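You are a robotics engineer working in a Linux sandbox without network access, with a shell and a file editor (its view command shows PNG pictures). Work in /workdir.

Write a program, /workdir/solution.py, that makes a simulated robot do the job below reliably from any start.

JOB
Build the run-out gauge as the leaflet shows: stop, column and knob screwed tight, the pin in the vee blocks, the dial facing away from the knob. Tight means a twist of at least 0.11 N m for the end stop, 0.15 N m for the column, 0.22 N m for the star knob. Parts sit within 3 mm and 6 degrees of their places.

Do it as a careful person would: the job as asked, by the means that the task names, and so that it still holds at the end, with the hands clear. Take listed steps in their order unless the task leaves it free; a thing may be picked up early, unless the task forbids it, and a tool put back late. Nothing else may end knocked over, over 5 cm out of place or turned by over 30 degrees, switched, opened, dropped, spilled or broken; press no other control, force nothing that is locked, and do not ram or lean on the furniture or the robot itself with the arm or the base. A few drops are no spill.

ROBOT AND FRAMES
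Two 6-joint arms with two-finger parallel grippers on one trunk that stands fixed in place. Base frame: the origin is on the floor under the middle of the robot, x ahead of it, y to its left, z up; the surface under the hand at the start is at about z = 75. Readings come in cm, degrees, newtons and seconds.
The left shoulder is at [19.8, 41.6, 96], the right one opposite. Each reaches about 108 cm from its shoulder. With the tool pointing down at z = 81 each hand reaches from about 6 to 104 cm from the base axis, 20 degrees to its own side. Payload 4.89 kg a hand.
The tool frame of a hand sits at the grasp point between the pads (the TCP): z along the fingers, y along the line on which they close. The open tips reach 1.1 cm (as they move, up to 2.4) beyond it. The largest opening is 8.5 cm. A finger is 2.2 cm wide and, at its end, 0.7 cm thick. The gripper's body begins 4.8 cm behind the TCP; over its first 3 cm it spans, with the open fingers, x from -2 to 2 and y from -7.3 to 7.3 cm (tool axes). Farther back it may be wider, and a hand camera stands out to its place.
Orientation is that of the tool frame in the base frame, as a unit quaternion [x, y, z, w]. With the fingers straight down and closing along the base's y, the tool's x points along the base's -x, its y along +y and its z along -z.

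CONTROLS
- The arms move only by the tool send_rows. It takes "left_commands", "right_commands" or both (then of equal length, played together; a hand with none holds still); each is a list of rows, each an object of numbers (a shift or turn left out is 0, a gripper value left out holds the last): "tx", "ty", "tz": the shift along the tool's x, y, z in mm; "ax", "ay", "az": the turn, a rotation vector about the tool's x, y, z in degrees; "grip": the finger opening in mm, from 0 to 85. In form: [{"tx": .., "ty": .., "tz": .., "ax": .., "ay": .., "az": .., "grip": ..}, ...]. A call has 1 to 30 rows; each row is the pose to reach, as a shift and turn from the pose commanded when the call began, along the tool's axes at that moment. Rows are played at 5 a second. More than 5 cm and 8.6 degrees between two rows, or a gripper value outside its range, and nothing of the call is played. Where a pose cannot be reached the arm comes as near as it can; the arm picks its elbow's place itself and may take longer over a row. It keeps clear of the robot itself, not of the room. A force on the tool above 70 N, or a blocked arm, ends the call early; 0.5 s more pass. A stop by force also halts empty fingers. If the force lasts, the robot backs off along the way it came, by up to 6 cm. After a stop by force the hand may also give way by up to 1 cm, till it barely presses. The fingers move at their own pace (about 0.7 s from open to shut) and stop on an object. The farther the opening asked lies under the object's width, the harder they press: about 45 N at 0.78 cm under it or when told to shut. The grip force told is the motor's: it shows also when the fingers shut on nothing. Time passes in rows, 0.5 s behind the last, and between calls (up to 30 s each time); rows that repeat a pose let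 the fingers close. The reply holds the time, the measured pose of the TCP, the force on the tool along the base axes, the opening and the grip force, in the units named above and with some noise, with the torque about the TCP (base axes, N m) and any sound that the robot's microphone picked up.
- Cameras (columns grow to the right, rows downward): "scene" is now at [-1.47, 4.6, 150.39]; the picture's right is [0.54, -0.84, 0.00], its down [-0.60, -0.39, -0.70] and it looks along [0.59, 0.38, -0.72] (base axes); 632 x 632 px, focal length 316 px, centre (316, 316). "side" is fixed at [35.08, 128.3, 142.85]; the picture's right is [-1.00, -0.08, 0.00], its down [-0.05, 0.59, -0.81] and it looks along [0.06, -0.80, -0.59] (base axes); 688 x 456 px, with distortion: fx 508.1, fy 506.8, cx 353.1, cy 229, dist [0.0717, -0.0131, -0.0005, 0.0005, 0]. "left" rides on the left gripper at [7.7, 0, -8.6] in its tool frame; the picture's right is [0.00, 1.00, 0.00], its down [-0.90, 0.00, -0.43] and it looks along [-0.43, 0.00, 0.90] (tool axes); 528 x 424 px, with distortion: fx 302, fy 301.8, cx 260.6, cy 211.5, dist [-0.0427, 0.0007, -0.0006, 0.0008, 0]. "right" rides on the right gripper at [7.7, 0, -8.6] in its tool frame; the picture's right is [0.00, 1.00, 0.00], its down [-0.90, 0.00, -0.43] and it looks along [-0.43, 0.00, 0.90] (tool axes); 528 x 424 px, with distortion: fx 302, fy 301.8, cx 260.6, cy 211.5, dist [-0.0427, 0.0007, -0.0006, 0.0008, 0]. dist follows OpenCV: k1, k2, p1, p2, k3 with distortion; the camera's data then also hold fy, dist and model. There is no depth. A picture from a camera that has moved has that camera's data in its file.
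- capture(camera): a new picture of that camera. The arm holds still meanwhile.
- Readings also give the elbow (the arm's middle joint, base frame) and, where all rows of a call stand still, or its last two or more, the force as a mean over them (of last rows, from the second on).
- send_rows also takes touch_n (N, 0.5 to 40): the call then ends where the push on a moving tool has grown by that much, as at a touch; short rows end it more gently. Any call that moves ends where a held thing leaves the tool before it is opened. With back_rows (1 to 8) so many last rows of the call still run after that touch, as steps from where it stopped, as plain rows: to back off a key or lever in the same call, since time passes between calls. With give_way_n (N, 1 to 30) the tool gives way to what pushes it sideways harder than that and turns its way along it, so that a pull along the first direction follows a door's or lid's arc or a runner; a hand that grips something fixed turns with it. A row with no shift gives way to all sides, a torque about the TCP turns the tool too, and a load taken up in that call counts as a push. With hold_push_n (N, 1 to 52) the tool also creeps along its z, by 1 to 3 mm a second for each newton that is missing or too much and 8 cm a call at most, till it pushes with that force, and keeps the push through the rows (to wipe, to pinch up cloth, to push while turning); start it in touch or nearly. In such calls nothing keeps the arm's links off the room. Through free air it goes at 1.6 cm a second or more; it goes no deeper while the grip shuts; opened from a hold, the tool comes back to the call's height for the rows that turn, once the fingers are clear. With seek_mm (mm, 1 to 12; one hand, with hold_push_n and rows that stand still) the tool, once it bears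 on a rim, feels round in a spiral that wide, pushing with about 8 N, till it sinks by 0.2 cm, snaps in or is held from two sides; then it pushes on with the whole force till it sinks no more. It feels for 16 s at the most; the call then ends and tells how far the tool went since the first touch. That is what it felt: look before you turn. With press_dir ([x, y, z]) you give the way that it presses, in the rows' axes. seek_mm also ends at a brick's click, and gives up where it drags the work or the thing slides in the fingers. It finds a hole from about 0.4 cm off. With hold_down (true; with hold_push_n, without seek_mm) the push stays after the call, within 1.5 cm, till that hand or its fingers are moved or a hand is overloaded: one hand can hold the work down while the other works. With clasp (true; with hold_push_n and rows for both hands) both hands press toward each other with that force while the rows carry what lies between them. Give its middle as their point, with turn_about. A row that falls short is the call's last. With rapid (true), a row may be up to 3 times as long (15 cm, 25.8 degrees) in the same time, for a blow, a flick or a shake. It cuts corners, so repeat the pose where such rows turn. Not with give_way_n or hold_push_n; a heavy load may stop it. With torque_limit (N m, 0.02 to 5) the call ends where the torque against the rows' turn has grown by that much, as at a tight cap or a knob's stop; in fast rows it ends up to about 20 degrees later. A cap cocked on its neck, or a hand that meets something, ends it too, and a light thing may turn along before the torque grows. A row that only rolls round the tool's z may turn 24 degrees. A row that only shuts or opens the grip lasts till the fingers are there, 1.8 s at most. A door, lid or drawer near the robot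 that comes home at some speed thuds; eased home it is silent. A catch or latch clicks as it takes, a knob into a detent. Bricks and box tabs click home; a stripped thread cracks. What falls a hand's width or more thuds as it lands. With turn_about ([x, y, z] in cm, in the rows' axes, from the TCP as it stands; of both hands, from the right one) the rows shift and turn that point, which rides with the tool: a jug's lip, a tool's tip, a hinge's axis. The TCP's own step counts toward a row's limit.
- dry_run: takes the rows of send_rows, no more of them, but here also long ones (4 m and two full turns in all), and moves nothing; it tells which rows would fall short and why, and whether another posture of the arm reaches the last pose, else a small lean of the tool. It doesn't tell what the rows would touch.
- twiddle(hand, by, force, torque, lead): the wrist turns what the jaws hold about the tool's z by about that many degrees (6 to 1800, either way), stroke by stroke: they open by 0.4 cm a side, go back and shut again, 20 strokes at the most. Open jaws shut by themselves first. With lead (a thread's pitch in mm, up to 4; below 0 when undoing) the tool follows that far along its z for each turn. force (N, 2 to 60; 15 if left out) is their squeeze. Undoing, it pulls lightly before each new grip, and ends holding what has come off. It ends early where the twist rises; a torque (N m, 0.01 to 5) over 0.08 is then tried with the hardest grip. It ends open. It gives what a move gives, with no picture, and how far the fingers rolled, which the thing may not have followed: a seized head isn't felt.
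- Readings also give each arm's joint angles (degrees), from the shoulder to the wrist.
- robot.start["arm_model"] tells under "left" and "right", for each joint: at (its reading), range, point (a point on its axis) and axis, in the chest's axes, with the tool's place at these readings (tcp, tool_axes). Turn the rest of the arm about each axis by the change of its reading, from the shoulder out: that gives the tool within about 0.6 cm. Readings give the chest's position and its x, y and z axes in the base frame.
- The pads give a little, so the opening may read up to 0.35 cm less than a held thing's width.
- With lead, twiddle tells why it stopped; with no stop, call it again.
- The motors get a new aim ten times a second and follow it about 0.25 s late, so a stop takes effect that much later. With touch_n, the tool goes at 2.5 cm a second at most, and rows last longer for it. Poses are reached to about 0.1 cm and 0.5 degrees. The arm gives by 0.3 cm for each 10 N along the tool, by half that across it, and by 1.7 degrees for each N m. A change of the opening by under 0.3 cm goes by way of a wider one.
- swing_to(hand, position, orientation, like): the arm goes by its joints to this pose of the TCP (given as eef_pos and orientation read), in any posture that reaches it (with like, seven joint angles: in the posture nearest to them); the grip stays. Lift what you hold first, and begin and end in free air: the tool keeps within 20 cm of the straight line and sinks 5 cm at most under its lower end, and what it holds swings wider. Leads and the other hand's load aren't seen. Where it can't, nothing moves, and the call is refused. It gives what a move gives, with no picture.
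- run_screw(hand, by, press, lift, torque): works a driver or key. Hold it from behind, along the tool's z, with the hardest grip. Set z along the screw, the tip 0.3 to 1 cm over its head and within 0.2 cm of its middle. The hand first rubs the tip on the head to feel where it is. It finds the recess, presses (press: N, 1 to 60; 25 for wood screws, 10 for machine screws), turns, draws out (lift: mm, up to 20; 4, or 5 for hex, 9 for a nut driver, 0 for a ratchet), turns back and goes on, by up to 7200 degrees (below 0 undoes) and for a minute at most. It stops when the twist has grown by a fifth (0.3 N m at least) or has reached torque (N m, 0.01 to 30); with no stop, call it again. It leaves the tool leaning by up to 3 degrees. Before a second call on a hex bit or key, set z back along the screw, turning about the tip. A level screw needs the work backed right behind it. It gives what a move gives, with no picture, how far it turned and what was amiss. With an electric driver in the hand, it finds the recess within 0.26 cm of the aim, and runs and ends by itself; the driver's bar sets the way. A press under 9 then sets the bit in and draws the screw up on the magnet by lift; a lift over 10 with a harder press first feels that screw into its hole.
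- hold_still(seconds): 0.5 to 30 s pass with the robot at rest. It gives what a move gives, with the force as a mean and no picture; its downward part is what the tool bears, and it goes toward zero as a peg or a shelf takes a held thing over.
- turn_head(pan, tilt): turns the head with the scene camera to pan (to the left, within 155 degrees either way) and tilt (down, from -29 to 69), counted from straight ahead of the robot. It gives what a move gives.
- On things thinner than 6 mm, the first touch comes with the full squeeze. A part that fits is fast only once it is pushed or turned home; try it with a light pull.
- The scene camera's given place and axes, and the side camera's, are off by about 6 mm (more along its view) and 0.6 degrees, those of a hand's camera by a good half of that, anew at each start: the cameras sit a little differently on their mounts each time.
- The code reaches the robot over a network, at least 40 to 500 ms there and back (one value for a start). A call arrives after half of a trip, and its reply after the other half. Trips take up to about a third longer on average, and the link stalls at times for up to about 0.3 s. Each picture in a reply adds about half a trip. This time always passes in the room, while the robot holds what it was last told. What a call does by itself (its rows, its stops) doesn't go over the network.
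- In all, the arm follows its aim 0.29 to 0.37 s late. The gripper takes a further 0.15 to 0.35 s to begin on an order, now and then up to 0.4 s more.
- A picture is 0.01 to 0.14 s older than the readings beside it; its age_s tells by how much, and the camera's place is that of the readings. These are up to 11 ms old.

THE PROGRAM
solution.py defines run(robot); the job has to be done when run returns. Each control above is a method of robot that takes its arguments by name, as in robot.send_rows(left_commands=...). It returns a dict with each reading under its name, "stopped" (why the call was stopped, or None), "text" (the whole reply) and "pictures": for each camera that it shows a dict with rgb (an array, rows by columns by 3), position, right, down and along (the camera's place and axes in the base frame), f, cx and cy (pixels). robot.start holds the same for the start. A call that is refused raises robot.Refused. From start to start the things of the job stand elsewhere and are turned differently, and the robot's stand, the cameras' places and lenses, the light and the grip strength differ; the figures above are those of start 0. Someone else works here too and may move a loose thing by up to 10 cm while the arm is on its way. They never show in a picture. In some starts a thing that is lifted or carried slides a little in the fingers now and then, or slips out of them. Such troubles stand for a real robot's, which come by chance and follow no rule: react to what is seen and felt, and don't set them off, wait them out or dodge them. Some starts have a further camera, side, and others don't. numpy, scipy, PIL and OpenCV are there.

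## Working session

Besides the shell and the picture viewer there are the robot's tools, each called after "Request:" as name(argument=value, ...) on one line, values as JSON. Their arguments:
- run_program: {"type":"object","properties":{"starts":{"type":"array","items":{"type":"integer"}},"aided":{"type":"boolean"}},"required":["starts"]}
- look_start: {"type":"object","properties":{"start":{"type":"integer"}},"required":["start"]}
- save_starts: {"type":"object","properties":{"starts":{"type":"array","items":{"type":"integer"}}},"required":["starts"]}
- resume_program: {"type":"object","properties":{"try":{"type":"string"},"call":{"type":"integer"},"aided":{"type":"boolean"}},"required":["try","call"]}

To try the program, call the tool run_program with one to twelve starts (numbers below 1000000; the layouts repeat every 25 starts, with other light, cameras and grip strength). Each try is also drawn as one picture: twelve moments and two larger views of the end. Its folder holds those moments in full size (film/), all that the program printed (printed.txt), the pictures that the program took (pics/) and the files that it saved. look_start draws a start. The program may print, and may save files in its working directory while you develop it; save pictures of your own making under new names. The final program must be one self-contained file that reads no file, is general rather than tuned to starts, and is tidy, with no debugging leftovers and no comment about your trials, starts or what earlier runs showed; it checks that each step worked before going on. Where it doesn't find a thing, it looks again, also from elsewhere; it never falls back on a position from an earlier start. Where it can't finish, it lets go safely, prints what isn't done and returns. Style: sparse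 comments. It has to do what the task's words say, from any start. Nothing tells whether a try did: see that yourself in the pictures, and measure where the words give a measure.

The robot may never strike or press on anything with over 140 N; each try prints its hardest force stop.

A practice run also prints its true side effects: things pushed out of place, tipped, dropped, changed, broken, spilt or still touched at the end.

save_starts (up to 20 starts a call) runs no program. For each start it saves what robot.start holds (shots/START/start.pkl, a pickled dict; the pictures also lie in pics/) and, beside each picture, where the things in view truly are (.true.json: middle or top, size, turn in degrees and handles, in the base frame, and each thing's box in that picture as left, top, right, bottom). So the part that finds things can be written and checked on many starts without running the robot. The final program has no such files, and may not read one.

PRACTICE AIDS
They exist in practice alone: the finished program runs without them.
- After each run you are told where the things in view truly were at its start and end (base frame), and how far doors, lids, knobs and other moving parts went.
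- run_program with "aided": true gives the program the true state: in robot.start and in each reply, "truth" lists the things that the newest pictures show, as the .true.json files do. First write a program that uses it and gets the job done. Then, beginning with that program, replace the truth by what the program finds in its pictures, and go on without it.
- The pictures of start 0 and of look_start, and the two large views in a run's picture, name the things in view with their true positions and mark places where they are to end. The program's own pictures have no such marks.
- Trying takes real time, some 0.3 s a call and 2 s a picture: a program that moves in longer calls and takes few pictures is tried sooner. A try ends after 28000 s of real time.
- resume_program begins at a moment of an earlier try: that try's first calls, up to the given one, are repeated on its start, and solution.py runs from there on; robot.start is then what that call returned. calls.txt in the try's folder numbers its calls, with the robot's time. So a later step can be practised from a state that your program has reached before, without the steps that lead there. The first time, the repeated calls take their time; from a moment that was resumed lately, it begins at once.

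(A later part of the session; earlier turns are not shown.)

```bash
cd /workdir && ls && wc -l src/*.py && cat src/p7*.py
```

```text
build.py
dev
pics
plot_layouts.py
runs
shots
solution.py
src
start0
tools_truth.py
  185 src/p0_geometry.py
  189 src/p1_kinematics.py
  365 src/p2_vision.py
  162 src/p3_parts.py
   87 src/p4_hand.py
  132 src/p5_bench.py
  296 src/p6_finder.py
  578 src/p7_fitter.py
 1994 total


# ---------------------------------------------------------------- choosing grasps

Plan = namedtuple('Plan', 'hand grip pick target')
SLACKEN, STAND_OFF = 1.0, 7.0


def grasps(part, grips):
    """Each way to take a part where it lies, as (cost, grip, tool pose)."""
    for grip in grips:
        point = apply(part.pose, grip.point)
        depth = min(grip.depth, point[2] - min(part.shape.lowest(part.pose), point[2] - .4) - .12)
        for axis, tilt in product(grip.axes @ part.pose[:3, :3].T, (0, -15, 15, -30, 30, -45, 45, -60, 60)):
            if abs(axis[2]) < .2:
                z = rot(axis, tilt) @ unit(axis * axis[2] - Z)
                x = np.cross(axis, z)
                # A leaning finger goes in corner first.
                inset = depth / (abs(x[2]) + abs(z[2]))
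                aside = np.sign(x[2]) * (1.1 - inset) * (tilt != 0)
                T = frame(point + aside * x + (inset - tip_reach(grip.width)) * z, np.c_[x, axis, z])
                yield grip.cost + 1.5 * (tilt != 0) + 1.5 * (x[2] < -.1), grip, T


def pinches(part):
    """Grips across any stretch of a part where its sides don't taper, good enough to drag it."""
    for turn in range(0, 180, 15):
        to_part = inv(part.pose) @ spin(turn)
        cloud = apply(inv(to_part), part.shape.cloud)
        low, high = cloud[:, 0].min() + .6, cloud[:, 0].max() - .6
        for x in np.linspace(low, high, int(abs(high - low) / 3) + 2):
            stretch, longer = (cloud[abs(cloud[:, 0] - x) < half] for half in (1.1, 1.9))
            (_, y, z), width = (stretch.min(0) + stretch.max(0)) / 2, np.ptp(stretch[:, 1])
            if width < 6 and np.ptp(longer[:, 1]) < width + .5:
                yield Grip(apply(to_part, [x, y, z]), np.outer([1, -1], to_part[:3, 1]), width, .6, width / 2)


def dabs(part):
    """Spots on a part's top where the shut fingertips can bear, to drag what they cannot pinch."""
    cloud = apply(part.pose, part.shape.cloud)
    top = cloud[cloud[:, 2] > cloud[:, 2].max() - .05]
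    middle = (top.min(0) + top.max(0)) / 2
    for spot in [middle] + [(middle + top[(top @ way).argmax()]) / 2 for way in circle(1, 0, n=6)]:
        yield Grip(apply(inv(part.pose), spot + .25 * Z), circle(1, 0, n=12) @ part.pose[:3, :3], 0, 0, 8 + norm(spot - middle))


def stand_off(part, tool):
    """Where the hand looks from, with its fingertips over the part's top."""
    top = apply(part.pose, part.shape.corners)[:, 2].max()
    return raised(backed(tool, STAND_OFF), max(0, top + 4.5 - backed(tool, STAND_OFF)[2, 3]))


def stands_at(hand, pose):
    return distance(hand.pose, pose) < 1.5 and turn_between(hand.pose, pose) < 20


def bother(hand, part, pick):
    """The cost of getting a hand ready for a grasp."""
    return (2 * hand.parked + 2 * (not hand.calibrated) + 3 * (not stands_at(hand, stand_off(part, pick)))
            + turn_between(hand.pose, pick) / 100)


def crowding(room):
    return np.inf if room < .05 else 3 * max(0, 1 - room) ** 2


class Planner(Finder):
    def seats(self, part):
        seat = self.seat_of(part)
        return [(turn_between(S, np.eye(4)) / 90 if part.shape is DIAL else 0, seat @ S) for S in part.turns]

    def free_table(self):
        spots = self.table_spots(2.5, 8)
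        return spots[spots[:, 2] == TABLE]

    def stopovers(self, part, rests):
        """Free places on the table, within easy reach of the hand that works on the base, as (cost, pose)."""
        spots = self.free_table()
        spots = spots[self.patch.find_simplex(spots[:, :2]) >= 0]
        builder = min(self.hands, key=lambda hand: abs(level_gap(self.base.pose[:3, 3], hand.root) - 55))
        room = cKDTree(self.cloud(part)[:, :2]).query(spots[:, :2])[0] - part.shape.radius
        costs = (4 * ramp(room, 7, 2) + ramp(abs(level_gap(spots, builder.root) - 58), 12, 42) * 12
                 + level_gap(spots, part.pose[:3, 3]) / 25 + np.where(room < 1.5, np.inf, 0))
        chosen = []
        for k in costs.argsort():
            if len(chosen) < 6 and np.isfinite(costs[k]) and all(level_gap(spots[k], spots[j]) > 6 for j in chosen):
                chosen.append(k)
        rolls = [rest @ spin(a) for rest in rests for a in range(0, 360 if abs(rest[2, 2]) < .5 else 1, part.period or 15)]
        up, options = part.seat[2, :3], []
        for k, T in product(chosen, [spin(a) @ rest for rest in rolls for a in range(0, 360, 30)]):
            # A lying part is stood up most easily with its top pointing a little past the shoulder.
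            askew = abs(angle_between(unit((builder.root - spots[k]) * [1, 1, 0]), T[:3, :3] @ up) - 55)
            tried = any(level_gap(P[:3, 3], spots[k]) < 9 and (P[:3, :3] @ up) @ (T[:3, :3] @ up) > .8 for P in part.dead_ends)
            options.append((costs[k] + askew / 12 + 8 * tried, shifted(T, spots[k] - apply(T, part.shape.centre) * [1, 1, 0])))
        return options

    def plan(self, part, grips, targets, entry):
        """The handiest way to take a part to one of the (cost, pose) targets, or None."""
        others, own = self.cloud(part), apply(part.pose, part.shape.cloud)
        everything = np.r_[others, own]
        options = []
        for hand, (cost, grip, pick) in product(self.hands, list(grasps(part, grips))):
            if np.isfinite(cost := cost + strain(hand.side, pick)):
                options.append((cost + bother(hand, part, pick), hand, grip, pick))
        best, plan = np.inf, None
        for cost, hand, grip, pick in sorted(options, key=lambda o: o[0]):
            if cost > best:
                break
            opening, start = grip.opening, stand_off(part, pick)
            cost += crowding(min(clearance(hand.side, T, opening, others) for T in straight(start, pick, 2.5) + [start]))
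            if cost >= best or gripper(opening).gap_to(apply(inv(pick), own)) < .1:
                continue
            grasp = inv(pick) @ part.pose
            extra, target = self.placing(hand, pick, grip, grasp, targets, entry, others, best - cost)
            if cost + extra < best and (stands_at(hand, start) or self.way(hand, start, opening)):
                best, plan = cost + extra, Plan(hand, grip, pick, target)
        return plan

    def placing(self, hand, pick, grip, grasp, targets, entry, cloud, budget=np.inf):
        """The cost and pose of the best target for a part held this way."""
        roll, options = joints(hand.side, pick)[5], []
        # A part that lies upside down is let go on its side from a little higher up, or the fingers would not fit.
        play = .7 if (pick @ grasp)[2, 2] < -.9 and not entry else .3
        tools = np.reshape([target for _, target in targets], (-1, 4, 4)) @ inv(grasp)
        lowest = (tools[:, 2, :3] @ gripper(grip.width + SLACKEN).corners.T + tools[:, 2, 3:]).min(1, initial=np.inf)
        for k in np.flatnonzero((tools[:, 2, 2] < -.45) & (abs(tools[:, 2, 1]) < (.6 if entry else .1)) & (lowest + play > TABLE)):
            (cost, target), tool = targets[k], tools[k]
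            if np.isfinite(cost := cost + strain(hand.side, tool)):
                options.append((cost + abs(joints(hand.side, tool)[5] - roll) / 200, target, tool))
        best = np.inf, None
        for cost, target, tool in sorted(options, key=lambda o: o[0]):
            if cost > min(best[0], budget):
                break
            poses = raised(tool, play), raised(tool, entry + 2.5), backed(tool, STAND_OFF / 2), backed(tool, STAND_OFF)
            cost += crowding(min(clearance(hand.side, T, grip.width + SLACKEN, cloud) for T in poses))
            if cost < best[0]:
                best = cost, target
        return best

    def choose(self, part):
        """A plan, and whether it ends at the seat; if not, it ends where the part is easier to take."""
        plan = self.plan(part, part.grips, self.seats(part), part.entry)
        if plan:
            return plan, True
        part.dead_ends.append(part.pose)
        grips = [part.foot] if part.foot and part.pose[2, 2] < -.9 else []
        for rest in part.rests[:2]:
            plan = self.plan(part, grips + part.grips, self.stopovers(part, [rest]), 0)
            if plan:
                return plan, False
        raise OutOfReach('it cannot be reached')

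    def plan_stroke(self, part, grips, strokes):
        """The handiest plan for moving a part without lifting it. strokes(pick) lists (cost, motions) for a grasp."""
        others, own, options = self.cloud(part), apply(part.pose, part.shape.cloud), []
        for hand, (cost, grip, pick) in product(self.hands, list(grasps(part, grips))):
            if np.isinf(strain(hand.side, pick)) or gripper(grip.opening).gap_to(apply(inv(pick), own)) < .1:
                continue
            room = min(clearance(hand.side, T, grip.opening, others) for T in (stand_off(part, pick), backed(pick, 2.5), pick))
            cost += bother(hand, part, pick) + crowding(room)
            for extra, moves in strokes(pick) if np.isfinite(cost) else ():
                poses = [move @ pick for move in moves]
                extra += max(strain(hand.side, T) for T in poses)
                if np.isfinite(extra) and (abs(np.diff([joints(hand.side, T)[5] for T in poses])) < 90).all():
                    options.append((cost + extra, Plan(hand, grip, pick, moves[-1] @ part.pose), moves))
        best, chosen = np.inf, None
        for cost, (hand, grip, pick, target), moves in sorted(options, key=lambda o: o[0]):
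            if cost > best:
                break
            poses, start = [move @ pick for move in moves] + [stand_off(part, moves[-1] @ pick)], stand_off(part, pick)
            cost += crowding(min(clearance(hand.side, T, grip.opening, others) for T in poses))
            if cost < best and (stands_at(hand, start) or self.way(hand, start, grip.opening)):
                best, chosen = cost, (Plan(hand, grip, pick, target), moves)
        if chosen is None:
            raise Trouble('there is no room to work on it')
        return chosen

    def plan_drag(self, part):
        """A plan to drag a part toward where it is easier to take."""
        centre = apply(part.pose, part.shape.centre)
        cloud, table, pulls = self.cloud(part), self.free_table(), []
        goal = min(self.stopovers(part, part.rests[:1]), key=lambda s: s[0], default=(0, self.base.pose))[1][:3, 3]
        for way in circle(1, 0, n=12):
            moves = [frame(k * way) for k in range(0, 9, 2)]
            rooms = [part.shape.gap_to(apply(inv(move @ part.pose), cloud)) for move in moves]
            if min(rooms) > min(rooms[0], .6) - .2 and level_gap(table, centre + 8 * way).min() < 3:
                pulls.append((level_gap(centre + 8 * way, goal) / 2 - rooms[-1], moves))
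        return self.plan_stroke(part, chain(pinches(part), dabs(part)), lambda pick: pulls)


# ---------------------------------------------------------------- building

class Fitter(Planner):
    def build(self):
        self.survey()
        for _ in range(len(self.parts) + 8):
            part = next((part for part in self.parts if not part.fitted), None)
            # The arm closes the way to all that lies under it.
            if (part is None or part.shape is ARM) and not self.review():
                continue
            if part is None:
                return
            self.fit_part(part)

    def review(self):
        """Looks at the gauge from all sides. A part that is not as it should be counts as not fitted."""
        centre = apply(self.base.pose, [0, -1, 6])
        hand = next(hand for hand in self.hands_for(centre) if hand.calibrated)
        views = [self.look_at(hand, centre, 24, yaw=heading(centre - hand.root) + turn, elevation=45, lean=8, of=self.base)
                 for turn in (-90, -30, 30, 90)]
        views = [view for view in views if view]
        self.move_base(refine(self.sights(views, self.base), BASE, self.base.pose))
        faulty = []
        for part in self.parts:
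            if part.fitted and exposure(self.sights(views, part), part.shape, part.pose) > .4:
                pose = self.confirm(part, views, SEEN / 2)
                if pose is not None and part.shape in (ARM, DIAL):
                    part.pose = pose
                if pose is None and not self.captive(part):
                    part.last_seen = part.pose[:3, 3]
                if part.last_seen is not None or (part.shape is DIAL and self.dial_error(part)[2] > 1.3):
                    faulty.append(part)
        for part in faulty:
            print(f'The {part.name} needs another go.')
            part.fitted = False
        return not faulty

    def captive(self, part):
        """Whether a part is clamped under the tightened knob."""
        knob = self.part('star knob')
        return knob.fitted and level_gap(part.seat[:3, 3], knob.seat[:3, 3]) < 1.5

    def fit_part(self, part):
        for _ in range(10):
            try:
                if (part.pose is None or part.last_seen is not None) and not self.recover(part):
                    break
                if not self.on_seat(part):
                    self.bring(part)
                if self.on_seat(part):
                    self.finish(part)
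                    part.fitted = True
                    print(f'The {part.name} is in place.')
                    return
            except Trouble as trouble:
                print(f'With the {part.name}: {trouble}.')
                self.let_go()
                if part.pose is not None and not self.on_seat(part):
                    part.last_seen = part.pose[:3, 3]
        raise Trouble(f'the {part.name} could not be ' + ('fitted' if part.pose is not None and part.last_seen is None else 'found'))

    def on_seat(self, part):
        """Whether a part is in its place, but for being screwed down or turned."""
        seat, centre = self.seat_of(part), part.shape.centre
        offset = apply(part.pose, centre) - apply(seat, centre)
        tolerance = 16 if part.shape in (PIN, DIAL) else 10 if len(part.turns) > 2 else 4
        return (norm(offset[:2]) < (.9 if part.mate else .3) and abs(offset[2]) < .3 + (part.thread.start if part.thread else 0)
                and min(turn_between(part.pose, seat @ S) for S in part.turns) < tolerance)

    def bring(self, part):
        try:
            plan, to_seat = self.pick(part)
        except OutOfReach:
            return self.ease_out(part)
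        hand = plan.hand
        if not to_seat:
            return self.set_down(hand, plan.target)
        self.insert(hand, inv(self.seat_of(part)) @ plan.target)
        part.pose = self.settled(part, hand.pose @ hand.grasp)
        if not (part.thread and self.on_axis(hand, part)):
            self.release(hand, part.pose)

    def settled(self, part, pose):
        """How a part that has gone into its place at this pose comes to rest."""
        seat = self.seat_of(part)
        rest = min((seat @ S for S in part.turns), key=lambda T: turn_between(T, pose))
        return raised(rest, part.thread.start if part.thread else 0)

    def approach(self, part, choose):
        """Brings a hand over a part and looks at it, till the plan holds for what is seen."""
        seen = False
        for _ in range(6):
            plan, *rest = choose(part)
            hand, start = plan.hand, stand_off(part, plan.pick)
            if not hand.calibrated:
                self.calibrate(hand)
            if seen and stands_at(hand, start):
                hand.follow(straight(hand.pose, start, 1.5), plan.grip.opening)
                return plan, *rest
            self.go(hand, start, plan.grip.opening)
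            views = [self.look(hand)]
            if self.on_seat(part):
                pose = self.confirm(part, views)
                seen, part.pose = pose is not None, part.pose if pose is None else pose
            elif exposure(self.sights(views, part), part.shape, part.pose) < .6 and self.by_leaflet(part.pose[:3, 3]):
                seen = True
            else:
                seen = self.recognise(part, views)
            if not seen:
                self.miss(part, 'it is no longer where it was')
        raise Trouble('no grasp could be settled on')

    def miss(self, part, reason):
        part.last_seen = apply(part.pose, part.shape.centre)
        part.empty_spots.append(part.last_seen)
        raise Trouble(reason)

    def reach(self, part, plan):
        hand = plan.hand
        if hand.line(backed(plan.pick, .5), .5, touch_n=8):
            hand.line(stand_off(part, plan.pick))
            raise Trouble('the fingers met something')
        hand.settle(plan.pick, .06)

    def take(self, part, plan):
        hand = plan.hand
        self.reach(part, plan)
        hand.set_opening(0)
        if not hand.holds(plan.grip):
            empty = hand.gap < .3
            hand.set_opening(plan.grip.opening + .6)
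            hand.line(stand_off(part, plan.pick))
            if empty:
                self.miss(part, 'the fingers shut on nothing')
            raise Trouble('the grasp failed')
        grasp = inv(hand.pose) @ part.pose
        hand.part, hand.grip, hand.grasp = part, plan.grip, shifted(grasp, -apply(grasp, plan.grip.point) * Y)

    def pick(self, part):
        plan, to_seat = self.approach(part, self.choose)
        self.take(part, plan)
        cloud, start = self.cloud(part), plan.hand.pose
        lifts = [raised(start, h) for h in np.arange(2, 9, .5) if in_range(joints(plan.hand.side, raised(start, h)))]
        clear = [T for T in lifts if part.shape.gap_to(apply(inv(T @ plan.hand.grasp), cloud)) > 1.5]
        stopped = plan.hand.line((clear or lifts[-1:] or [backed(start, 4)])[0], .6)
        if stopped:
            raise Trouble(stopped)
        return plan, to_seat

    def check_load(self, hand, view):
        """Measures how the part sits in the fingers now: it may have sagged, and the round dial may have rolled."""
        part, tool = hand.part, view.tool
        if not hand.holds(hand.grip):
            raise Trouble('it is no longer held right')
        sights, point, down = self.sights([view], part), hand.grip.point, -tool[2, :3]

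        def score(grasp):
            return rate(sights, part.shape, part.tint, tool @ grasp)[0]

        def fitted(start):
            def slid(x):
                return about(apply(start, point), nudge([x[0], 0, x[1], 0, x[2], 0])) @ start

            return slid(fit(lambda x: [(*sights[0], part.shape, tool @ slid(x))], [.04, .1, 1], (5, 3, 2, 2)))

        def adopt(grasps, gain):
            best = max(grasps, key=lambda G: score(G) - .05 * distance(G, hand.grasp))
            if score(best) > score(hand.grasp) + gain:
                hand.grasp = best

        if part.shape is DIAL and hand.grip.width > 4:
            adopt([hand.grasp @ about(point, spin(a)) for a in range(360)], .03)
        slips = [sag * down for sag in (0, .3, .6, 1)] + [aside * np.cross(down, Y) for aside in (-.5, -.25, .25, .5)]
        adopt([fitted(shifted(hand.grasp, slip * [1, 0, 1])) for slip in slips], .12)

    def check_base(self, hand, view):
        """Whether the base is still where it was; if not, it is found anew."""
        sights = self.sights([view], self.base)
        if exposure(sights, BASE, self.base.pose) < .3:
            return True
        pose = refine(sights, BASE, self.base.pose, sigma=(.3, .3, 2))
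        score, new_score = (rate(sights, BASE, 'green', T, least_seen=.05)[0] for T in (self.base.pose, pose))
        if new_score > score + .08 and (view.pose[2, 2] < -.7 or distance(pose, self.base.pose) > .5):
            self.move_base(pose)
        if max(score, new_score) > SEEN:
            return True
        centre = self.base.pose[:3, 3]
        views = [self.look_at(hand, centre, 32, yaw=heading(centre - hand.root) + turn, lean=14, of=self.base)
                 for turn in (35, -35)]
        views = [view for view in views if view]
        sights = [(view, view.depths([self.leaflet, self.holder])) for view in views]
        score, pose = best_of(search(sights, BASE, 'green', self.base.headings(np.eye(4)), disc(centre, 12, .5), .5, 4))
        if score < SEEN:
            raise Trouble('the base was not found again')
        self.move_base(pose)
        return False

    def check_mate(self, mate, view):
        """Measures the part that is to take the held one, since the arm can swivel."""
        sights = self.sights([view], mate)
        poses = refine(sights, mate.shape, mate.pose, sigma=(.05, .05, 1)), sharpen(sights, mate.shape, mate.tint, mate.pose, .6, 0)
        near, far = (rate(sights, mate.shape, mate.tint, T, least_seen=.15)[0] for T in poses)
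        mate.pose = poses[1] if far > max(near + .1, LIKELY) else poses[0]

    def insert(self, hand, turn):
        """Takes the held part over its place, checks what may have shifted and lowers it in."""
        part = hand.part
        rest, allowed = (part.thread.start, .3) if part.thread else (0, .45)

        def goal():
            return raised(self.seat_of(part) @ turn @ inv(hand.grasp), rest)

        for _ in range(3):
            self.go(hand, raised(goal(), part.entry - rest + 2.3))
            view = self.look(hand)
            self.check_load(hand, view)
            if not self.check_base(hand, view):
                continue
            if part.mate:
                self.check_mate(part.mate[0], view)
            hand.settle(raised(goal(), part.entry - rest + .4))
            short = self.feel_in(hand, goal()[2, 3], .2 if part.thread else allowed)
            if -.45 < short < allowed:
                return
            stopped = hand.line(raised(hand.pose, part.entry - rest - short + 1), .4)
            if stopped:
                raise Trouble(stopped)
        raise Trouble('it would not go in')

    def feel_in(self, hand, height, near):
        """Lowers the held part, feeling for the way in where it catches. Returns how far the tool stays over the height."""
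        part, push = hand.part, dict(hold_push_n=8, press_dir=(-hand.pose[2, :3]).tolist())
        for _ in range(4):
            self.lower(hand, height - 1.3)
            # Feeling round inside the arm would swivel it, so a plain push comes first there.
            if part.mate and hand.pose[2, 3] - height > near:
                hand.send([{}] * 12, **push)
            before = hand.pose[2, 3] - height
            if before < near:
                return before
            hand.send([{}] * 3, seek_mm=2 if part.mate and before < part.entry - .6 else 4, **push)
            short = hand.pose[2, 3] - height
            if short < .2 or short > before - .15:
                break
        return short

    def lower(self, hand, height):
        """Goes straight down till something bears, or to this height."""
        hand.line(raised(hand.pose, min(height - hand.pose[2, 3], 0)), .13, touch_n=3.5)
        if not hand.holds(hand.grip):
            raise Trouble('it is no longer held right')

    def set_down(self, hand, target):
        self.go(hand, raised(target @ inv(hand.grasp), 2))
        self.check_load(hand, self.look(hand))
        hand.settle(raised(target @ inv(hand.grasp), .6), .1)
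        self.lower(hand, (target @ inv(hand.grasp))[2, 3] - 1.3)
        self.release(hand, target)

    def release(self, hand, target):
        """Opens the fingers, backs off and looks whether the part has stayed."""
        part = hand.part
        part.pose = shifted(target, (hand.pose @ hand.grasp - target)[:3, 3] * [1, 1, 0])
        hand.set_opening(hand.grip.width + SLACKEN)
        hand.part = None
        self.withdraw(hand, part)

    def withdraw(self, hand, part):
        hand.follow(straight(hand.pose, backed(hand.pose, 2), .5) + straight(backed(hand.pose, 2), stand_off(part, hand.pose), 1.5))
        views = [self.look(hand)]
        if not (self.confirm(part, views) is not None if self.on_seat(part) else self.recognise(part, views, .5)):
            part.last_seen = part.pose[:3, 3]
            raise Trouble('it did not stay where it was put')

    def finish(self, part):
        if part.thread:
            self.screw(part)
        if part.shape is DIAL:
            self.face_dial(part)

    def on_axis(self, hand, part):
        return (angle_between(hand.pose[:3, 2], -Z) < 1.5
                and level_gap(hand.pose[:3, 3], self.seat_of(part)[:3, 3]) < .15)

    def screw(self, part):
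        """Turns a part down till the wrist feels the twist. A weak grip slips first, so the last goes ask less."""
        hand = next((hand for hand in self.hands if hand.part is part), None) or self.grip_from_above(part)
        thread, seat = part.thread, self.seat_of(part)
        hand.part, part.pose = None, raised(seat, thread.start / 2)
        goes = int(thread.start * 10 / thread.lead / 2.9) + 1
        for torque in [thread.aim] * goes + [1.25 * thread.needed] * 2:
            stopped = self.rig.call('twiddle', hand=hand.side, by=1800, lead=thread.lead, torque=torque)['stopped']
            if stopped:
                break
        tight = 'rose to the torque' in (stopped or '')
        part.pose = seat if tight else part.pose
        hand.set_opening(hand.grip.opening)
        self.withdraw(hand, part)
        if not tight:
            raise Trouble(stopped or 'it did not get tight')

    def grip_from_above(self, part):
        def upright(part):
            part.pose = shifted(part.pose, (self.seat_of(part) - part.pose)[:3, 3] * [1, 1, 0])
            return self.plan_stroke(part, part.grips[:1], lambda pick: [(0, [np.eye(4)])] if pick[2, 2] < -.99 else [])

        plan = self.approach(part, upright)[0]
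        self.take(part, plan)
        return plan.hand

    def ease_out(self, part):
        """Drags a part that lies too far off or hemmed in into the open."""
        plan, moves = self.approach(part, self.plan_drag)
        hand = plan.hand
        self.reach(part, plan)
        hand.set_opening(0)
        if plan.grip.width:
            hand.line(moves[-1] @ hand.pose, .4, touch_n=10)
            hand.set_opening(plan.grip.opening + 1)
        else:
            rows = [hand.pose] * 8 + straight(hand.pose, moves[-1] @ hand.pose, .4)
            hand.follow(rows, hold_push_n=4, press_dir=(-hand.pose[2, :3]).tolist())
            hand.line(raised(hand.pose, .8), .4)
        hand.line(stand_off(part, hand.pose))
        part.pose, part.last_seen = plan.target, plan.target[:3, 3]

    def dial_error(self, dial):
        """The turn and the shift that would put the dial right, and how large they are against what is let pass."""
        seat = self.base.pose @ dial.seat
        turn = wrap(heading(seat[:3, 2]) - heading(dial.pose[:3, 2]))
        shift = (apply(seat, DIAL.centre) - apply(dial.pose, DIAL.centre)) * [1, 1, 0]
        return turn, shift, max(abs(turn) / 2.5, norm(shift) / .14)

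    def face_dial(self, dial):
        """Turns the dial in its bush, held by its face and back, till it faces away from the knob over the pin."""
        def strokes(_):
            (turn, shift, _), stem = self.dial_error(dial), apply(dial.pose, DIAL.centre)
            return [(2 / share, [shifted(about(stem, spin(k * turn)), k * shift) for k in np.linspace(0, share, 9)])
                    for share in (1, .5, .25)]

        for _ in range(6):
            if self.dial_error(dial)[2] < 1:
                bush = dial.mate[0]
                for part in (bush, bush.mate[0]):
                    part.pose = self.base.pose @ part.seat
                return
            plan, moves = self.approach(dial, lambda dial: self.plan_stroke(dial, dial.grips[2:], strokes))
            self.take(dial, plan)
            hand = plan.hand
            poses = [move @ hand.pose for move in moves]
            stopped = hand.follow(paced(poses, 1, 4))
            if stopped:
                raise Trouble(stopped)
            hand.settle(shifted(poses[-1], (plan.target - poses[-1] @ hand.grasp)[:3, 3] * [1, 1, 0]), .05)
            self.release(hand, plan.target)
        raise Trouble('it does not face away from the knob')

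    def let_go(self):
        """Leaves both hands empty, setting down what they still hold."""
        for hand in self.hands:
            part = hand.part
            if part and hand.gap > .35:
                try:
                    part.pose = hand.pose @ hand.grasp
                    _, target = self.placing(hand, hand.pose, hand.grip, hand.grasp, self.stopovers(part, part.rests), 0, self.cloud(part))
                    if target is not None:
                        self.set_down(hand, target)
                except Trouble as trouble:
                    print(f'Setting down the {part.name}: {trouble}.')
            if hand.part:
                if hand.gap > .3:
                    hand.line(raised(hand.pose, TABLE - hand.pose[2, 3]), .2, touch_n=4)
                    hand.set_opening(hand.gap + SLACKEN)
                hand.part, part.pose, part.last_seen = None, None, hand.pose[:3, 3]
                hand.line(backed(hand.pose, STAND_OFF))
            if not hand.parked:
                self.way_home(hand)


def run(robot):
    fitter = Fitter(robot)
    for step in (fitter.build, fitter.let_go, fitter.park_both):
        try:
            step()
        except Trouble as trouble:
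            print(f'Stopped: {trouble}.')
    left = [part.name for part in fitter.parts if not part.fitted]
    print('Not done: ' + ', '.join(left) if left else 'The gauge is built.')
```

```bash
cd /workdir && cat src/p3*.py src/p4*.py src/p5*.py
```

```text
# ---------------------------------------------------------------- the things on the table

DECK = 2.5


def lying_cylinder(r, y0, y1, z, bevel=0.0):
    return cylinder(r, y0, y1, bevel)[:, [0, 2, 1]] + z * Z


def bores(height, *holes):
    return [(circle(r, z, 0, y), n) for r, y in holes for z, n in ((height, Z), (0, -Z))]


def ring(outer, inner, height):
    return Shape([cylinder(outer, 0, height)], bores(height, (inner, 0)))


def vee_block():
    half = np.array([(x, y, z) for x in (-.5, .5) for y, z in ((0, 0), (1.8, 0), (1.8, 4.2), (.8, 4.2), (0, 3.4))])
    return Shape([half, half * [1, -1, 1], box(-.5, .5, -1.7, 1.7, 0, 3.4)])


def star_knob():
    lobes = np.r_[cylinder(.5, 1.5, 2.7, .1, 0, 1.35, 12), cylinder(.5, 1.5, 2.7, .1, 0, -1.35, 12),
                  box(-1.05, 1.05, -.01, .01, 1.55, 2.65)]
    return Shape([lobes @ rot(Z, a) for a in (0, 60, 120)] + [cylinder(.85, 0, 1.6)], [(circle(.45, 0), -Z)])


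def base_plate():
    rims = [oblong(0, 0, 14.4 + .6 * np.cos(a), 16.4 + .6 * np.cos(a), z + way * .3 * np.sin(a))
            for a in np.radians([0, 30, 60, 90]) for z, way in ((DECK - .3, 1), (.6, -1))]
    marks = circle(.71, DECK, 0, 6), oblong(1.7, -4.8, 1.26, 3.86, DECK), oblong(-1.7, -4.8, 1.26, 3.86, DECK)
    shape = Shape([np.vstack(rims)], [(loop, Z) for loop in marks], pitch=.15)
    crisp = (shape.points[:, 2] > 2) & ~(abs(shape.points[:, :2]) > [6.9, 7.9]).all(1)
    shape.weights *= np.where(shape.marked, 1, np.where(crisp, .7, .05))
    return shape


def dial_indicator():
    stem = [lying_cylinder(r, y0, y1, .8) for r, y0, y1 in ((.6, -2.4, -2), (.42, -4.7, -2), (.2, -6.2, -4.6), (.3, 2, 2.9))]
    body = cylinder(2.05, 0, 1.25)
    shape = Shape([body, cylinder(2.2, 1.2, 1.6)] + stem, [(circle(2.03, 1.63), Z)], painted=[body])
    shape.weights *= np.where(norm(shape.points[:, :2], axis=1) > 2.25, 1.5, np.where(shape.marked, .8, .4))
    shape.centre, shape.radius = .8 * Z, 6.3
    return shape


def leaflet_stand():
    board = np.array([(x, y + t, z) for x in (-21, 21) for y, z in ((-9.65, 0), (3.85, 26.5)) for t in (0, .4)])
    foot = box(-21, 21, -9.4, 9.65, 0, .3)
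    gussets = np.array([(x, y, z) for x in (-12.8, 12.8) for y, z in ((-9.2, .2), (8.7, .2), (2.4, 22.5))])
    shape = Shape([board, foot, gussets], pitch=.8, painted=[board, foot])
    rims = [np.linspace((x, y - 9.45, 0), (x, y + 4.05, 26.5), 70) for x in (-21.4, 21.4) for y in (-.6, .6)]
    shape.cloud = np.vstack([shape.cloud, *rims])
    return shape


BASE = base_plate()
HOLDER = Shape([box(-8.5, 8.5, -2.8, 2.8, 0, 4.6), box(-1.3, -.1, -2.2, 2.2, 4.5, 5.2)],
               [(circle(.72, 4.6, -5.5), Z), (circle(.5, 4.6, 5), Z)], pitch=.3)
LEAFLET = leaflet_stand()
STOP = Shape([cylinder(1, 0, 4.2, .1)], [(circle(.35, 0), -Z), (circle(.96, 4.17), Z)])
COLUMN = Shape([cylinder(1.386, 0, 3.15, n=6) @ rot(Z, 30), cylinder(.6, 3, 6.6, .08, n=16), cylinder(.38, 6.5, 8.3, .08, n=12)],
               [(circle(.61, 3.15), Z), (circle(.33, 8.3), Z)])
ROD = Shape([cylinder(.6, 0, 8.5, .1, n=20)], [(circle(.55, 8.47), Z)], painted=[cylinder(.6, 8.3, 8.5)])
VEE = vee_block()
PIN = Shape([cylinder(.6, -2.4, 2.4, .05)])
THICK, THIN, WASHER = ring(1.24, .7, 1.4), ring(1.24, .7, 1.0), ring(1.28, .48, .4)
ARM = Shape([box(-1.5, 1.5, -7, 7, 0, 1.2)], bores(1.2, (.7, 5.4), (.66, 1.1), (.76, -5.4)))
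KNOB = star_knob()
BUSH = Shape([cylinder(1.1, 1.2, 2), cylinder(.69, 0, 1.3, .08, n=20)], bores(2, (.52, 0)))
DIAL = dial_indicator()

Thread = namedtuple('Thread', 'lead start needed aim')
Notch = namedtuple('Notch', 'height faint', defaults=[0])
SURE, LIKELY, SEEN = .42, .22, .15


class Grip(namedtuple('Grip', 'point axes width depth cost', defaults=[0])):
    """The fingers close on the point along one of the axes, with their tips up to depth beyond it."""

    @property
    def opening(self):
        return self.width + 1.4


class Thing:
    """downs are the sides that it can rest on; it looks alike when turned by period about its z (0: round).

    A plain cylinder's ends are told apart by a notch at a height along it. least is the lowest score to trust.
    """

    def __init__(self, name, shape, tint, period=360, downs=(-Z,), notch=None, least=SEEN):
        self.name, self.shape, self.tint = name, shape, tint
        self.period, self.notch, self.least = period, notch, least
        turns = [spin(180, X) if down[2] > 0 else frame(R=aligning(down, -Z)) for down in downs]
        self.rests = [raised(T, -shape.lowest(T)) if T[2, 2] < .9 else T for T in turns]
        self.pose = self.last_seen = None
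        self.empty_spots = []

    def headings(self, rest):
        """A pose in each heading that looks different."""
        period = self.period if abs(rest[2, 2]) > .9 else 360
        return [spin(a) @ rest for a in np.arange(0, period or 1, np.clip(40 / self.shape.radius, 7, 20))]


class Part(Thing):
    """seat is its pose on the base, entry how far over that it can first touch, and turns are as good as none.

    mate is the part and the hole that take it, home its pose in the parts holder, and foot a grip to turn it over by.
    """

    def __init__(self, name, shape, tint, seat, entry, grips, turns, thread=None, mate=None, home=None, foot=None, **looks):
        super().__init__(name, shape, tint, **looks)
        self.seat, self.entry, self.grips, self.turns = seat, entry, grips, turns
        self.thread, self.mate, self.home, self.foot = thread, mate, home, foot
        self.fitted, self.dead_ends = False, []


def kit():
    """The parts in the leaflet's order."""
    def grip(z, width, depth, axes=circle(1, 0), cost=0, y=0):
        return Grip(np.array([0, y, z]), np.array(axes), width, depth, cost)

    def at(x, y, z):
        return frame((x, y, z))

    def slanting(angle):
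        return (*any_side, rot(-Y, angle) @ -X)

    spins, still = [spin(a) for a in range(0, 360, 15)], [np.eye(4)]
    flat, tall, any_side = dict(period=0), dict(period=0, downs=(-Z, -X)), (-Z, -X, Z)
    stop = Part('end stop', STOP, 'yellow', at(-3.45, -4.8, DECK), 1.1, [grip(3.1, 2, .9)], spins,
                Thread(1.0, .4, .11, .18), foot=grip(1.1, 2, .9), period=0, downs=any_side, notch=Notch(1.3))
    column = Part('column', COLUMN, 'steel', at(0, 1.7, DECK), 1.2,
                  [grip(2.5, 2.4, .9, circle(1, 0, n=6)), grip(5.2, 1.2, .6, cost=4)], spins,
                  Thread(1.25, .5, .15, .4), period=60, downs=(-Z, -X))
    rod = Part('guide rod', ROD, 'steel', at(0, 6, 1.3), 1.2, [grip(7.4, 1.2, .9), grip(1.1, 1.2, .9, cost=1)],
               spins + [about(ROD.centre, spin(180, X)) @ S for S in spins], home=at(-5.5, 0, .4), **tall)
    vees = [Part('vee block', VEE, 'black', at(x, -4.8, 1.3), 1.2,
                 [grip(3.4, 3.6, .9, (Y, -Y)), grip(2.9, 1, .7, (X, -X), 2)], spins[::12], period=180, downs=(-Z, -X))
            for x in (-1.7, 1.7)]
    pin = Part('setting pin', PIN, 'steel', frame((.1, -4.8, 5.55), aligning(-X, -Z)), .6, [grip(0, 1.2, .35, (Y, -Y))],
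               spins, period=0, downs=(-X,), notch=Notch(-1.45), least=.3)
    thick = Part('thick spacer', THICK, 'blue', at(0, 1.7, 5.6), 5.2, [grip(.7, 2.48, .5)], spins, **tall)
    thin = Part('thin spacer', THIN, 'red', at(0, 1.7, 7), 3.8, [grip(.5, 2.48, .35)], spins, **tall)
    arm = Part('gauge arm', ARM, 'yellow', at(0, .6, 8), 2.8,
               [grip(.6, 3, .42, (X, -X), abs(y) * .6, y) for y in (0, -3, 3, -5.5, 5.5)], still, least=SURE)
    washer = Part('washer', WASHER, 'steel', at(0, 1.7, 9.2), 1.6, [grip(.25, 2.56, .25)], spins,
                  home=at(-.7, 0, 5.2), **flat)
    knob = Part('star knob', KNOB, 'black', at(0, 1.7, 9.6), 1.2, [grip(2.1, 3.65, .9)], spins,
                Thread(1.25, .75, .22, .35), foot=grip(.6, 1.7, .7), period=60, downs=slanting(28))
    bush = Part('stem bush', BUSH, 'yellow', at(0, -4.8, 8), 1.2, [grip(1.65, 2.2, .38)], spins,
                mate=(arm, -5.4 * Y), foot=grip(.5, 1.38, .55), period=0, downs=slanting(20))
    askew = [axis for axis in circle(1, 0) if .1 < abs(axis[1]) < .8]
    dial = Part('dial indicator', DIAL, 'steel', frame((0, -4, 12.4), rot(X, 90)), 3.8,
                [grip(.8, 4.4, .65, (X, -X)), grip(.8, 4.4, .65, askew, 6), grip(.8, 1.6, .9, (Z, -Z), y=1)],
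                [about(DIAL.centre, spin(a, Y)) for a in range(0, 360, 15)], mate=(bush, 0 * Y), downs=(-Z, Z),
                notch=Notch(1.2, .03), least=LIKELY)
    return [stop, column, rod, *vees, pin, thick, thin, arm, washer, knob, bush, dial]


# ---------------------------------------------------------------- one arm

class Rig:
    """The robot and its latest readings."""

    def __init__(self, robot):
        self.robot, self.now = robot, robot.start

    def call(self, control, **arguments):
        try:
            reply = getattr(self.robot, control)(**arguments)
        except self.robot.Refused as refusal:
            raise Trouble(f'{control} was refused: {refusal}')
        if 'left_eef_pos' in reply:
            self.now = reply
        return reply

    def picture(self, camera):
        self.call('hold_still', seconds=.5)
        return self.call('capture', camera=camera)['pictures'][camera]


class Hand:
    def __init__(self, rig, side):
        self.rig, self.side, self.root = rig, side, root_of(side)
        self.mount = np.eye(4)
        self.calibrated = self.parked = False
        self.part = self.grip = self.grasp = None

    def reading(self, name):
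        return np.array(self.rig.now[f'{self.side}_{name}'])

    @property
    def pose(self):
        return frame(self.reading('eef_pos'), Rotation.from_quat(self.reading('orientation')).as_matrix())

    @property
    def gap(self):
        return float(self.reading('finger_gap'))

    def holds(self, grip):
        return -.4 < self.gap - grip.width < .3

    def send(self, rows, **options):
        self.parked = False
        return self.rig.call('send_rows', **{f'{self.side}_commands': rows}, **options)['stopped']

    def follow(self, poses, opening=None, **options):
        """Plays the poses as rows and tells why the arm stopped early, if it did."""
        start, rows = self.pose, []
        for k, T in enumerate(poses):
            step = inv(start) @ T
            row = dict(zip(('tx', 'ty', 'tz', 'ax', 'ay', 'az'), np.r_[step[:3, 3] * 10, rotvec(step[:3, :3])].tolist()))
            rows.append(row if opening is None else dict(row, grip=float(opening * 10)))
            if len(rows) == 30 or turn_between(start, T) > 165 or k == len(poses) - 1:
                stopped = self.send(rows, **options)
                if stopped:
                    return stopped
                start, rows = T, []
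        return None

    def line(self, goal, step=1.5, **options):
        return self.follow(straight(self.pose, goal, step), **options)

    def settle(self, goal, tolerance=.04):
        for _ in range(5):
            error = self.pose[:3, 3] - goal[:3, 3]
            if norm(error * [1, 1, .6]) < tolerance and turn_between(self.pose, goal) < .4:
                break
            stopped = self.follow(straight(self.pose, goal, .8) + [goal])
            if stopped:
                raise Trouble(stopped)

    def set_opening(self, opening):
        self.send([{'grip': float(np.clip(opening, 0, OPEN) * 10)}] * 2)

    def look(self):
        picture = self.rig.picture(self.side)
        q, limbs = joints(self.side, self.pose), []
        if q is not None:
            links = np.r_[[self.root - 18 * Z, self.root], posture(self.side, q)[1][:4]]
            limbs = np.vstack([np.linspace(a, b, 9) for a, b in zip(links, links[1:])])
        if self.part:
            self.part.pose = self.pose @ self.grasp
        return View(picture, self.pose, self.gap, self.mount, limbs)


# ---------------------------------------------------------------- moving about the table and looking at it

PARKED = frame((-4, -88, TABLE + 39), pointing_down(-100))
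WALL = np.mgrid[-70:150:4, 0:1, 0:70:4].reshape(3, -1).T
WORK_AREA = np.mgrid[-46:32:1.5, -48:0:1.5, 0:1].reshape(3, -1).T
TABLE_DEPTH, HEADROOM = 80.0, 10.3


class Bench:
    def __init__(self, robot):
        self.rig = Rig(robot)
        self.hands = [Hand(self.rig, side) for side in SIDES]
        self.base = Thing('base', BASE, 'green')
        self.holder = Thing('parts holder', HOLDER, 'wood')
        self.leaflet = Thing('leaflet', LEAFLET, 'print', least=.05)
        self.parts = kit()
        self.edges = {}

    def part(self, name):
        return next(part for part in self.parts if part.name == name)

    def known(self, *without):
        things = [self.base, self.holder, self.leaflet] + self.parts
        return [t for t in things if t.pose is not None and t not in without]

    def loose(self):
        held = [hand.part for hand in self.hands]
        return [part for part in self.parts if not part.fitted and part not in held]

    def cloud(self, *without):
        return np.vstack([self.wall()] + [apply(t.pose, t.shape.cloud) for t in self.known(*without)])

    def wall(self):
        """Points on the wall that the table stands against."""
        if not self.edges:
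            return np.zeros((0, 3))
        (normal, offset), middle = self.edges['front'], self.leaflet.pose[:3, 3]
        return apply(frame(middle + (offset - TABLE_DEPTH - middle @ normal) * normal, rot(Z, heading(normal) + 90)), WALL)

    def seat_of(self, part):
        """The part's place, following the hole that takes it."""
        seat = self.base.pose @ part.seat
        if part.mate and part.mate[0].fitted:
            mate, hole = part.mate
            seat = shifted(seat, (apply(mate.pose, hole) - apply(self.base.pose @ mate.seat, hole)) * [1, 1, 0])
        return seat

    def hands_for(self, point):
        """The hands, the one better placed to work at this point first."""
        return sorted(self.hands, key=lambda hand: abs(level_gap(point, hand.root) - 52) + 12 * hand.parked)

    def way(self, hand, goal, opening=None):
        cloud, gap = self.cloud(hand.part), max(hand.gap, opening or 0)
        load = (hand.part.shape, hand.grasp) if hand.part else None
        return route(hand.side, hand.pose, goal, lambda T: clearance(hand.side, T, gap, cloud, load))

    def drive(self, hand, way, opening=None):
        step, turn = (2.4, 6) if hand.part else (4.5, 8)
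        stopped = hand.follow([T for stretch in way for T in paced(stretch, step, turn) + [stretch[-1]]], opening)
        if stopped or distance(hand.pose, way[-1][-1]) > 1.5:
            raise Trouble(stopped or 'the arm fell short')

    def travel(self, hand, goal, opening=None):
        """Takes a hand to a pose, with the other one parked; false where no way leads there."""
        way = self.way(hand, goal, opening)
        if way is None:
            return False
        for other in self.hands:
            if other is not hand:
                self.park(other)
        self.drive(hand, way, opening)
        return True

    def go(self, hand, goal, opening=None):
        if not self.travel(hand, goal, opening):
            raise Trouble(f'no way is clear for the {hand.side} arm')

    def park(self, hand):
        if not hand.parked:
            self.drive(hand, self.way_home(hand))
            hand.parked = True

    def way_home(self, hand):
        """The way to the parking place. A hand that is hemmed in first edges out toward more room."""
        for _ in range(8):
            way = self.way(hand, MIRROR[hand.side] @ PARKED @ MIRROR[hand.side])
            if way:
                return way
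            cloud, start = self.cloud(hand.part), hand.pose
            steps = [start[:3, :3] @ -Z, Z, *circle(1, 0, n=8), *circle(.7, .7, n=8)]
            rooms = np.array([[clearance(hand.side, shifted(start, k * step), hand.gap, cloud) for k in (1, 2, 3)] for step in steps])
            hand.line(shifted(start, 3 * steps[(2 * rooms.min(1) + rooms[:, -1]).argmax()]), .5, touch_n=8)
        raise Trouble(f'the {hand.side} arm is hemmed in')

    def park_both(self):
        for hand in self.hands:
            self.park(hand)

    def viewpoints(self, hand, target, dist, yaw=None, elevation=65, lean=0, of=None):
        """Tool poses that show the target, the nearest to the wished-for one first."""
        yaw = heading(target - hand.root) if yaw is None else yaw
        cloud, load = self.cloud(hand.part), hand.part and (hand.part.shape, hand.grasp)
        patch = target + np.r_[[.3 * Z], circle(2, .5, n=6)]
        screens = [(t.shape, inv(t.pose)) for t in self.known(hand.part, of) if t.shape.radius > 8]
        options = []
        for turn, dip, farther in product(range(-180, 180, 15), range(25, 90, 10), (1, 1.25, 1.6)):
            R = pointing_down(yaw + turn, 90 - LENS_PITCH - dip + lean)
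            eye = target - pointing_down(yaw + turn, 90 - dip)[:, 2] * dist * farther
            T = frame(eye - R @ LENS, R)
            if in_range(joints(hand.side, T)) and gripper(hand.gap if hand.part else OPEN).lowest(T) > TABLE + HEADROOM:
                hidden = np.any([shape.hides(apply(to, patch), apply(to, eye)) for shape, to in screens] or [[False]], axis=0)
                if not hidden[0]:
                    options.append((abs(turn) / 30 + abs(dip - elevation) / 12 + 4 * farther + 10 * hidden.mean(), T))
        for _, T in sorted(options, key=lambda o: o[0]):
            if clearance(hand.side, T, OPEN, cloud, load) > 2.2:
                yield T

    def look_at(self, hand, target, dist, **wishes):
        for _, T in zip(range(6), self.viewpoints(hand, target, dist, **wishes)):
            if self.travel(hand, T, None if hand.part else OPEN):
                return self.look(hand)
        return None

    def look(self, hand):
        view = hand.look()
        view.balance(apply(self.leaflet.pose, WORK_AREA), self.known())
        return view

    def sights(self, views, *without):
        return [(view, view.depths(self.known(*without, *self.loose()))) for view in views]
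```

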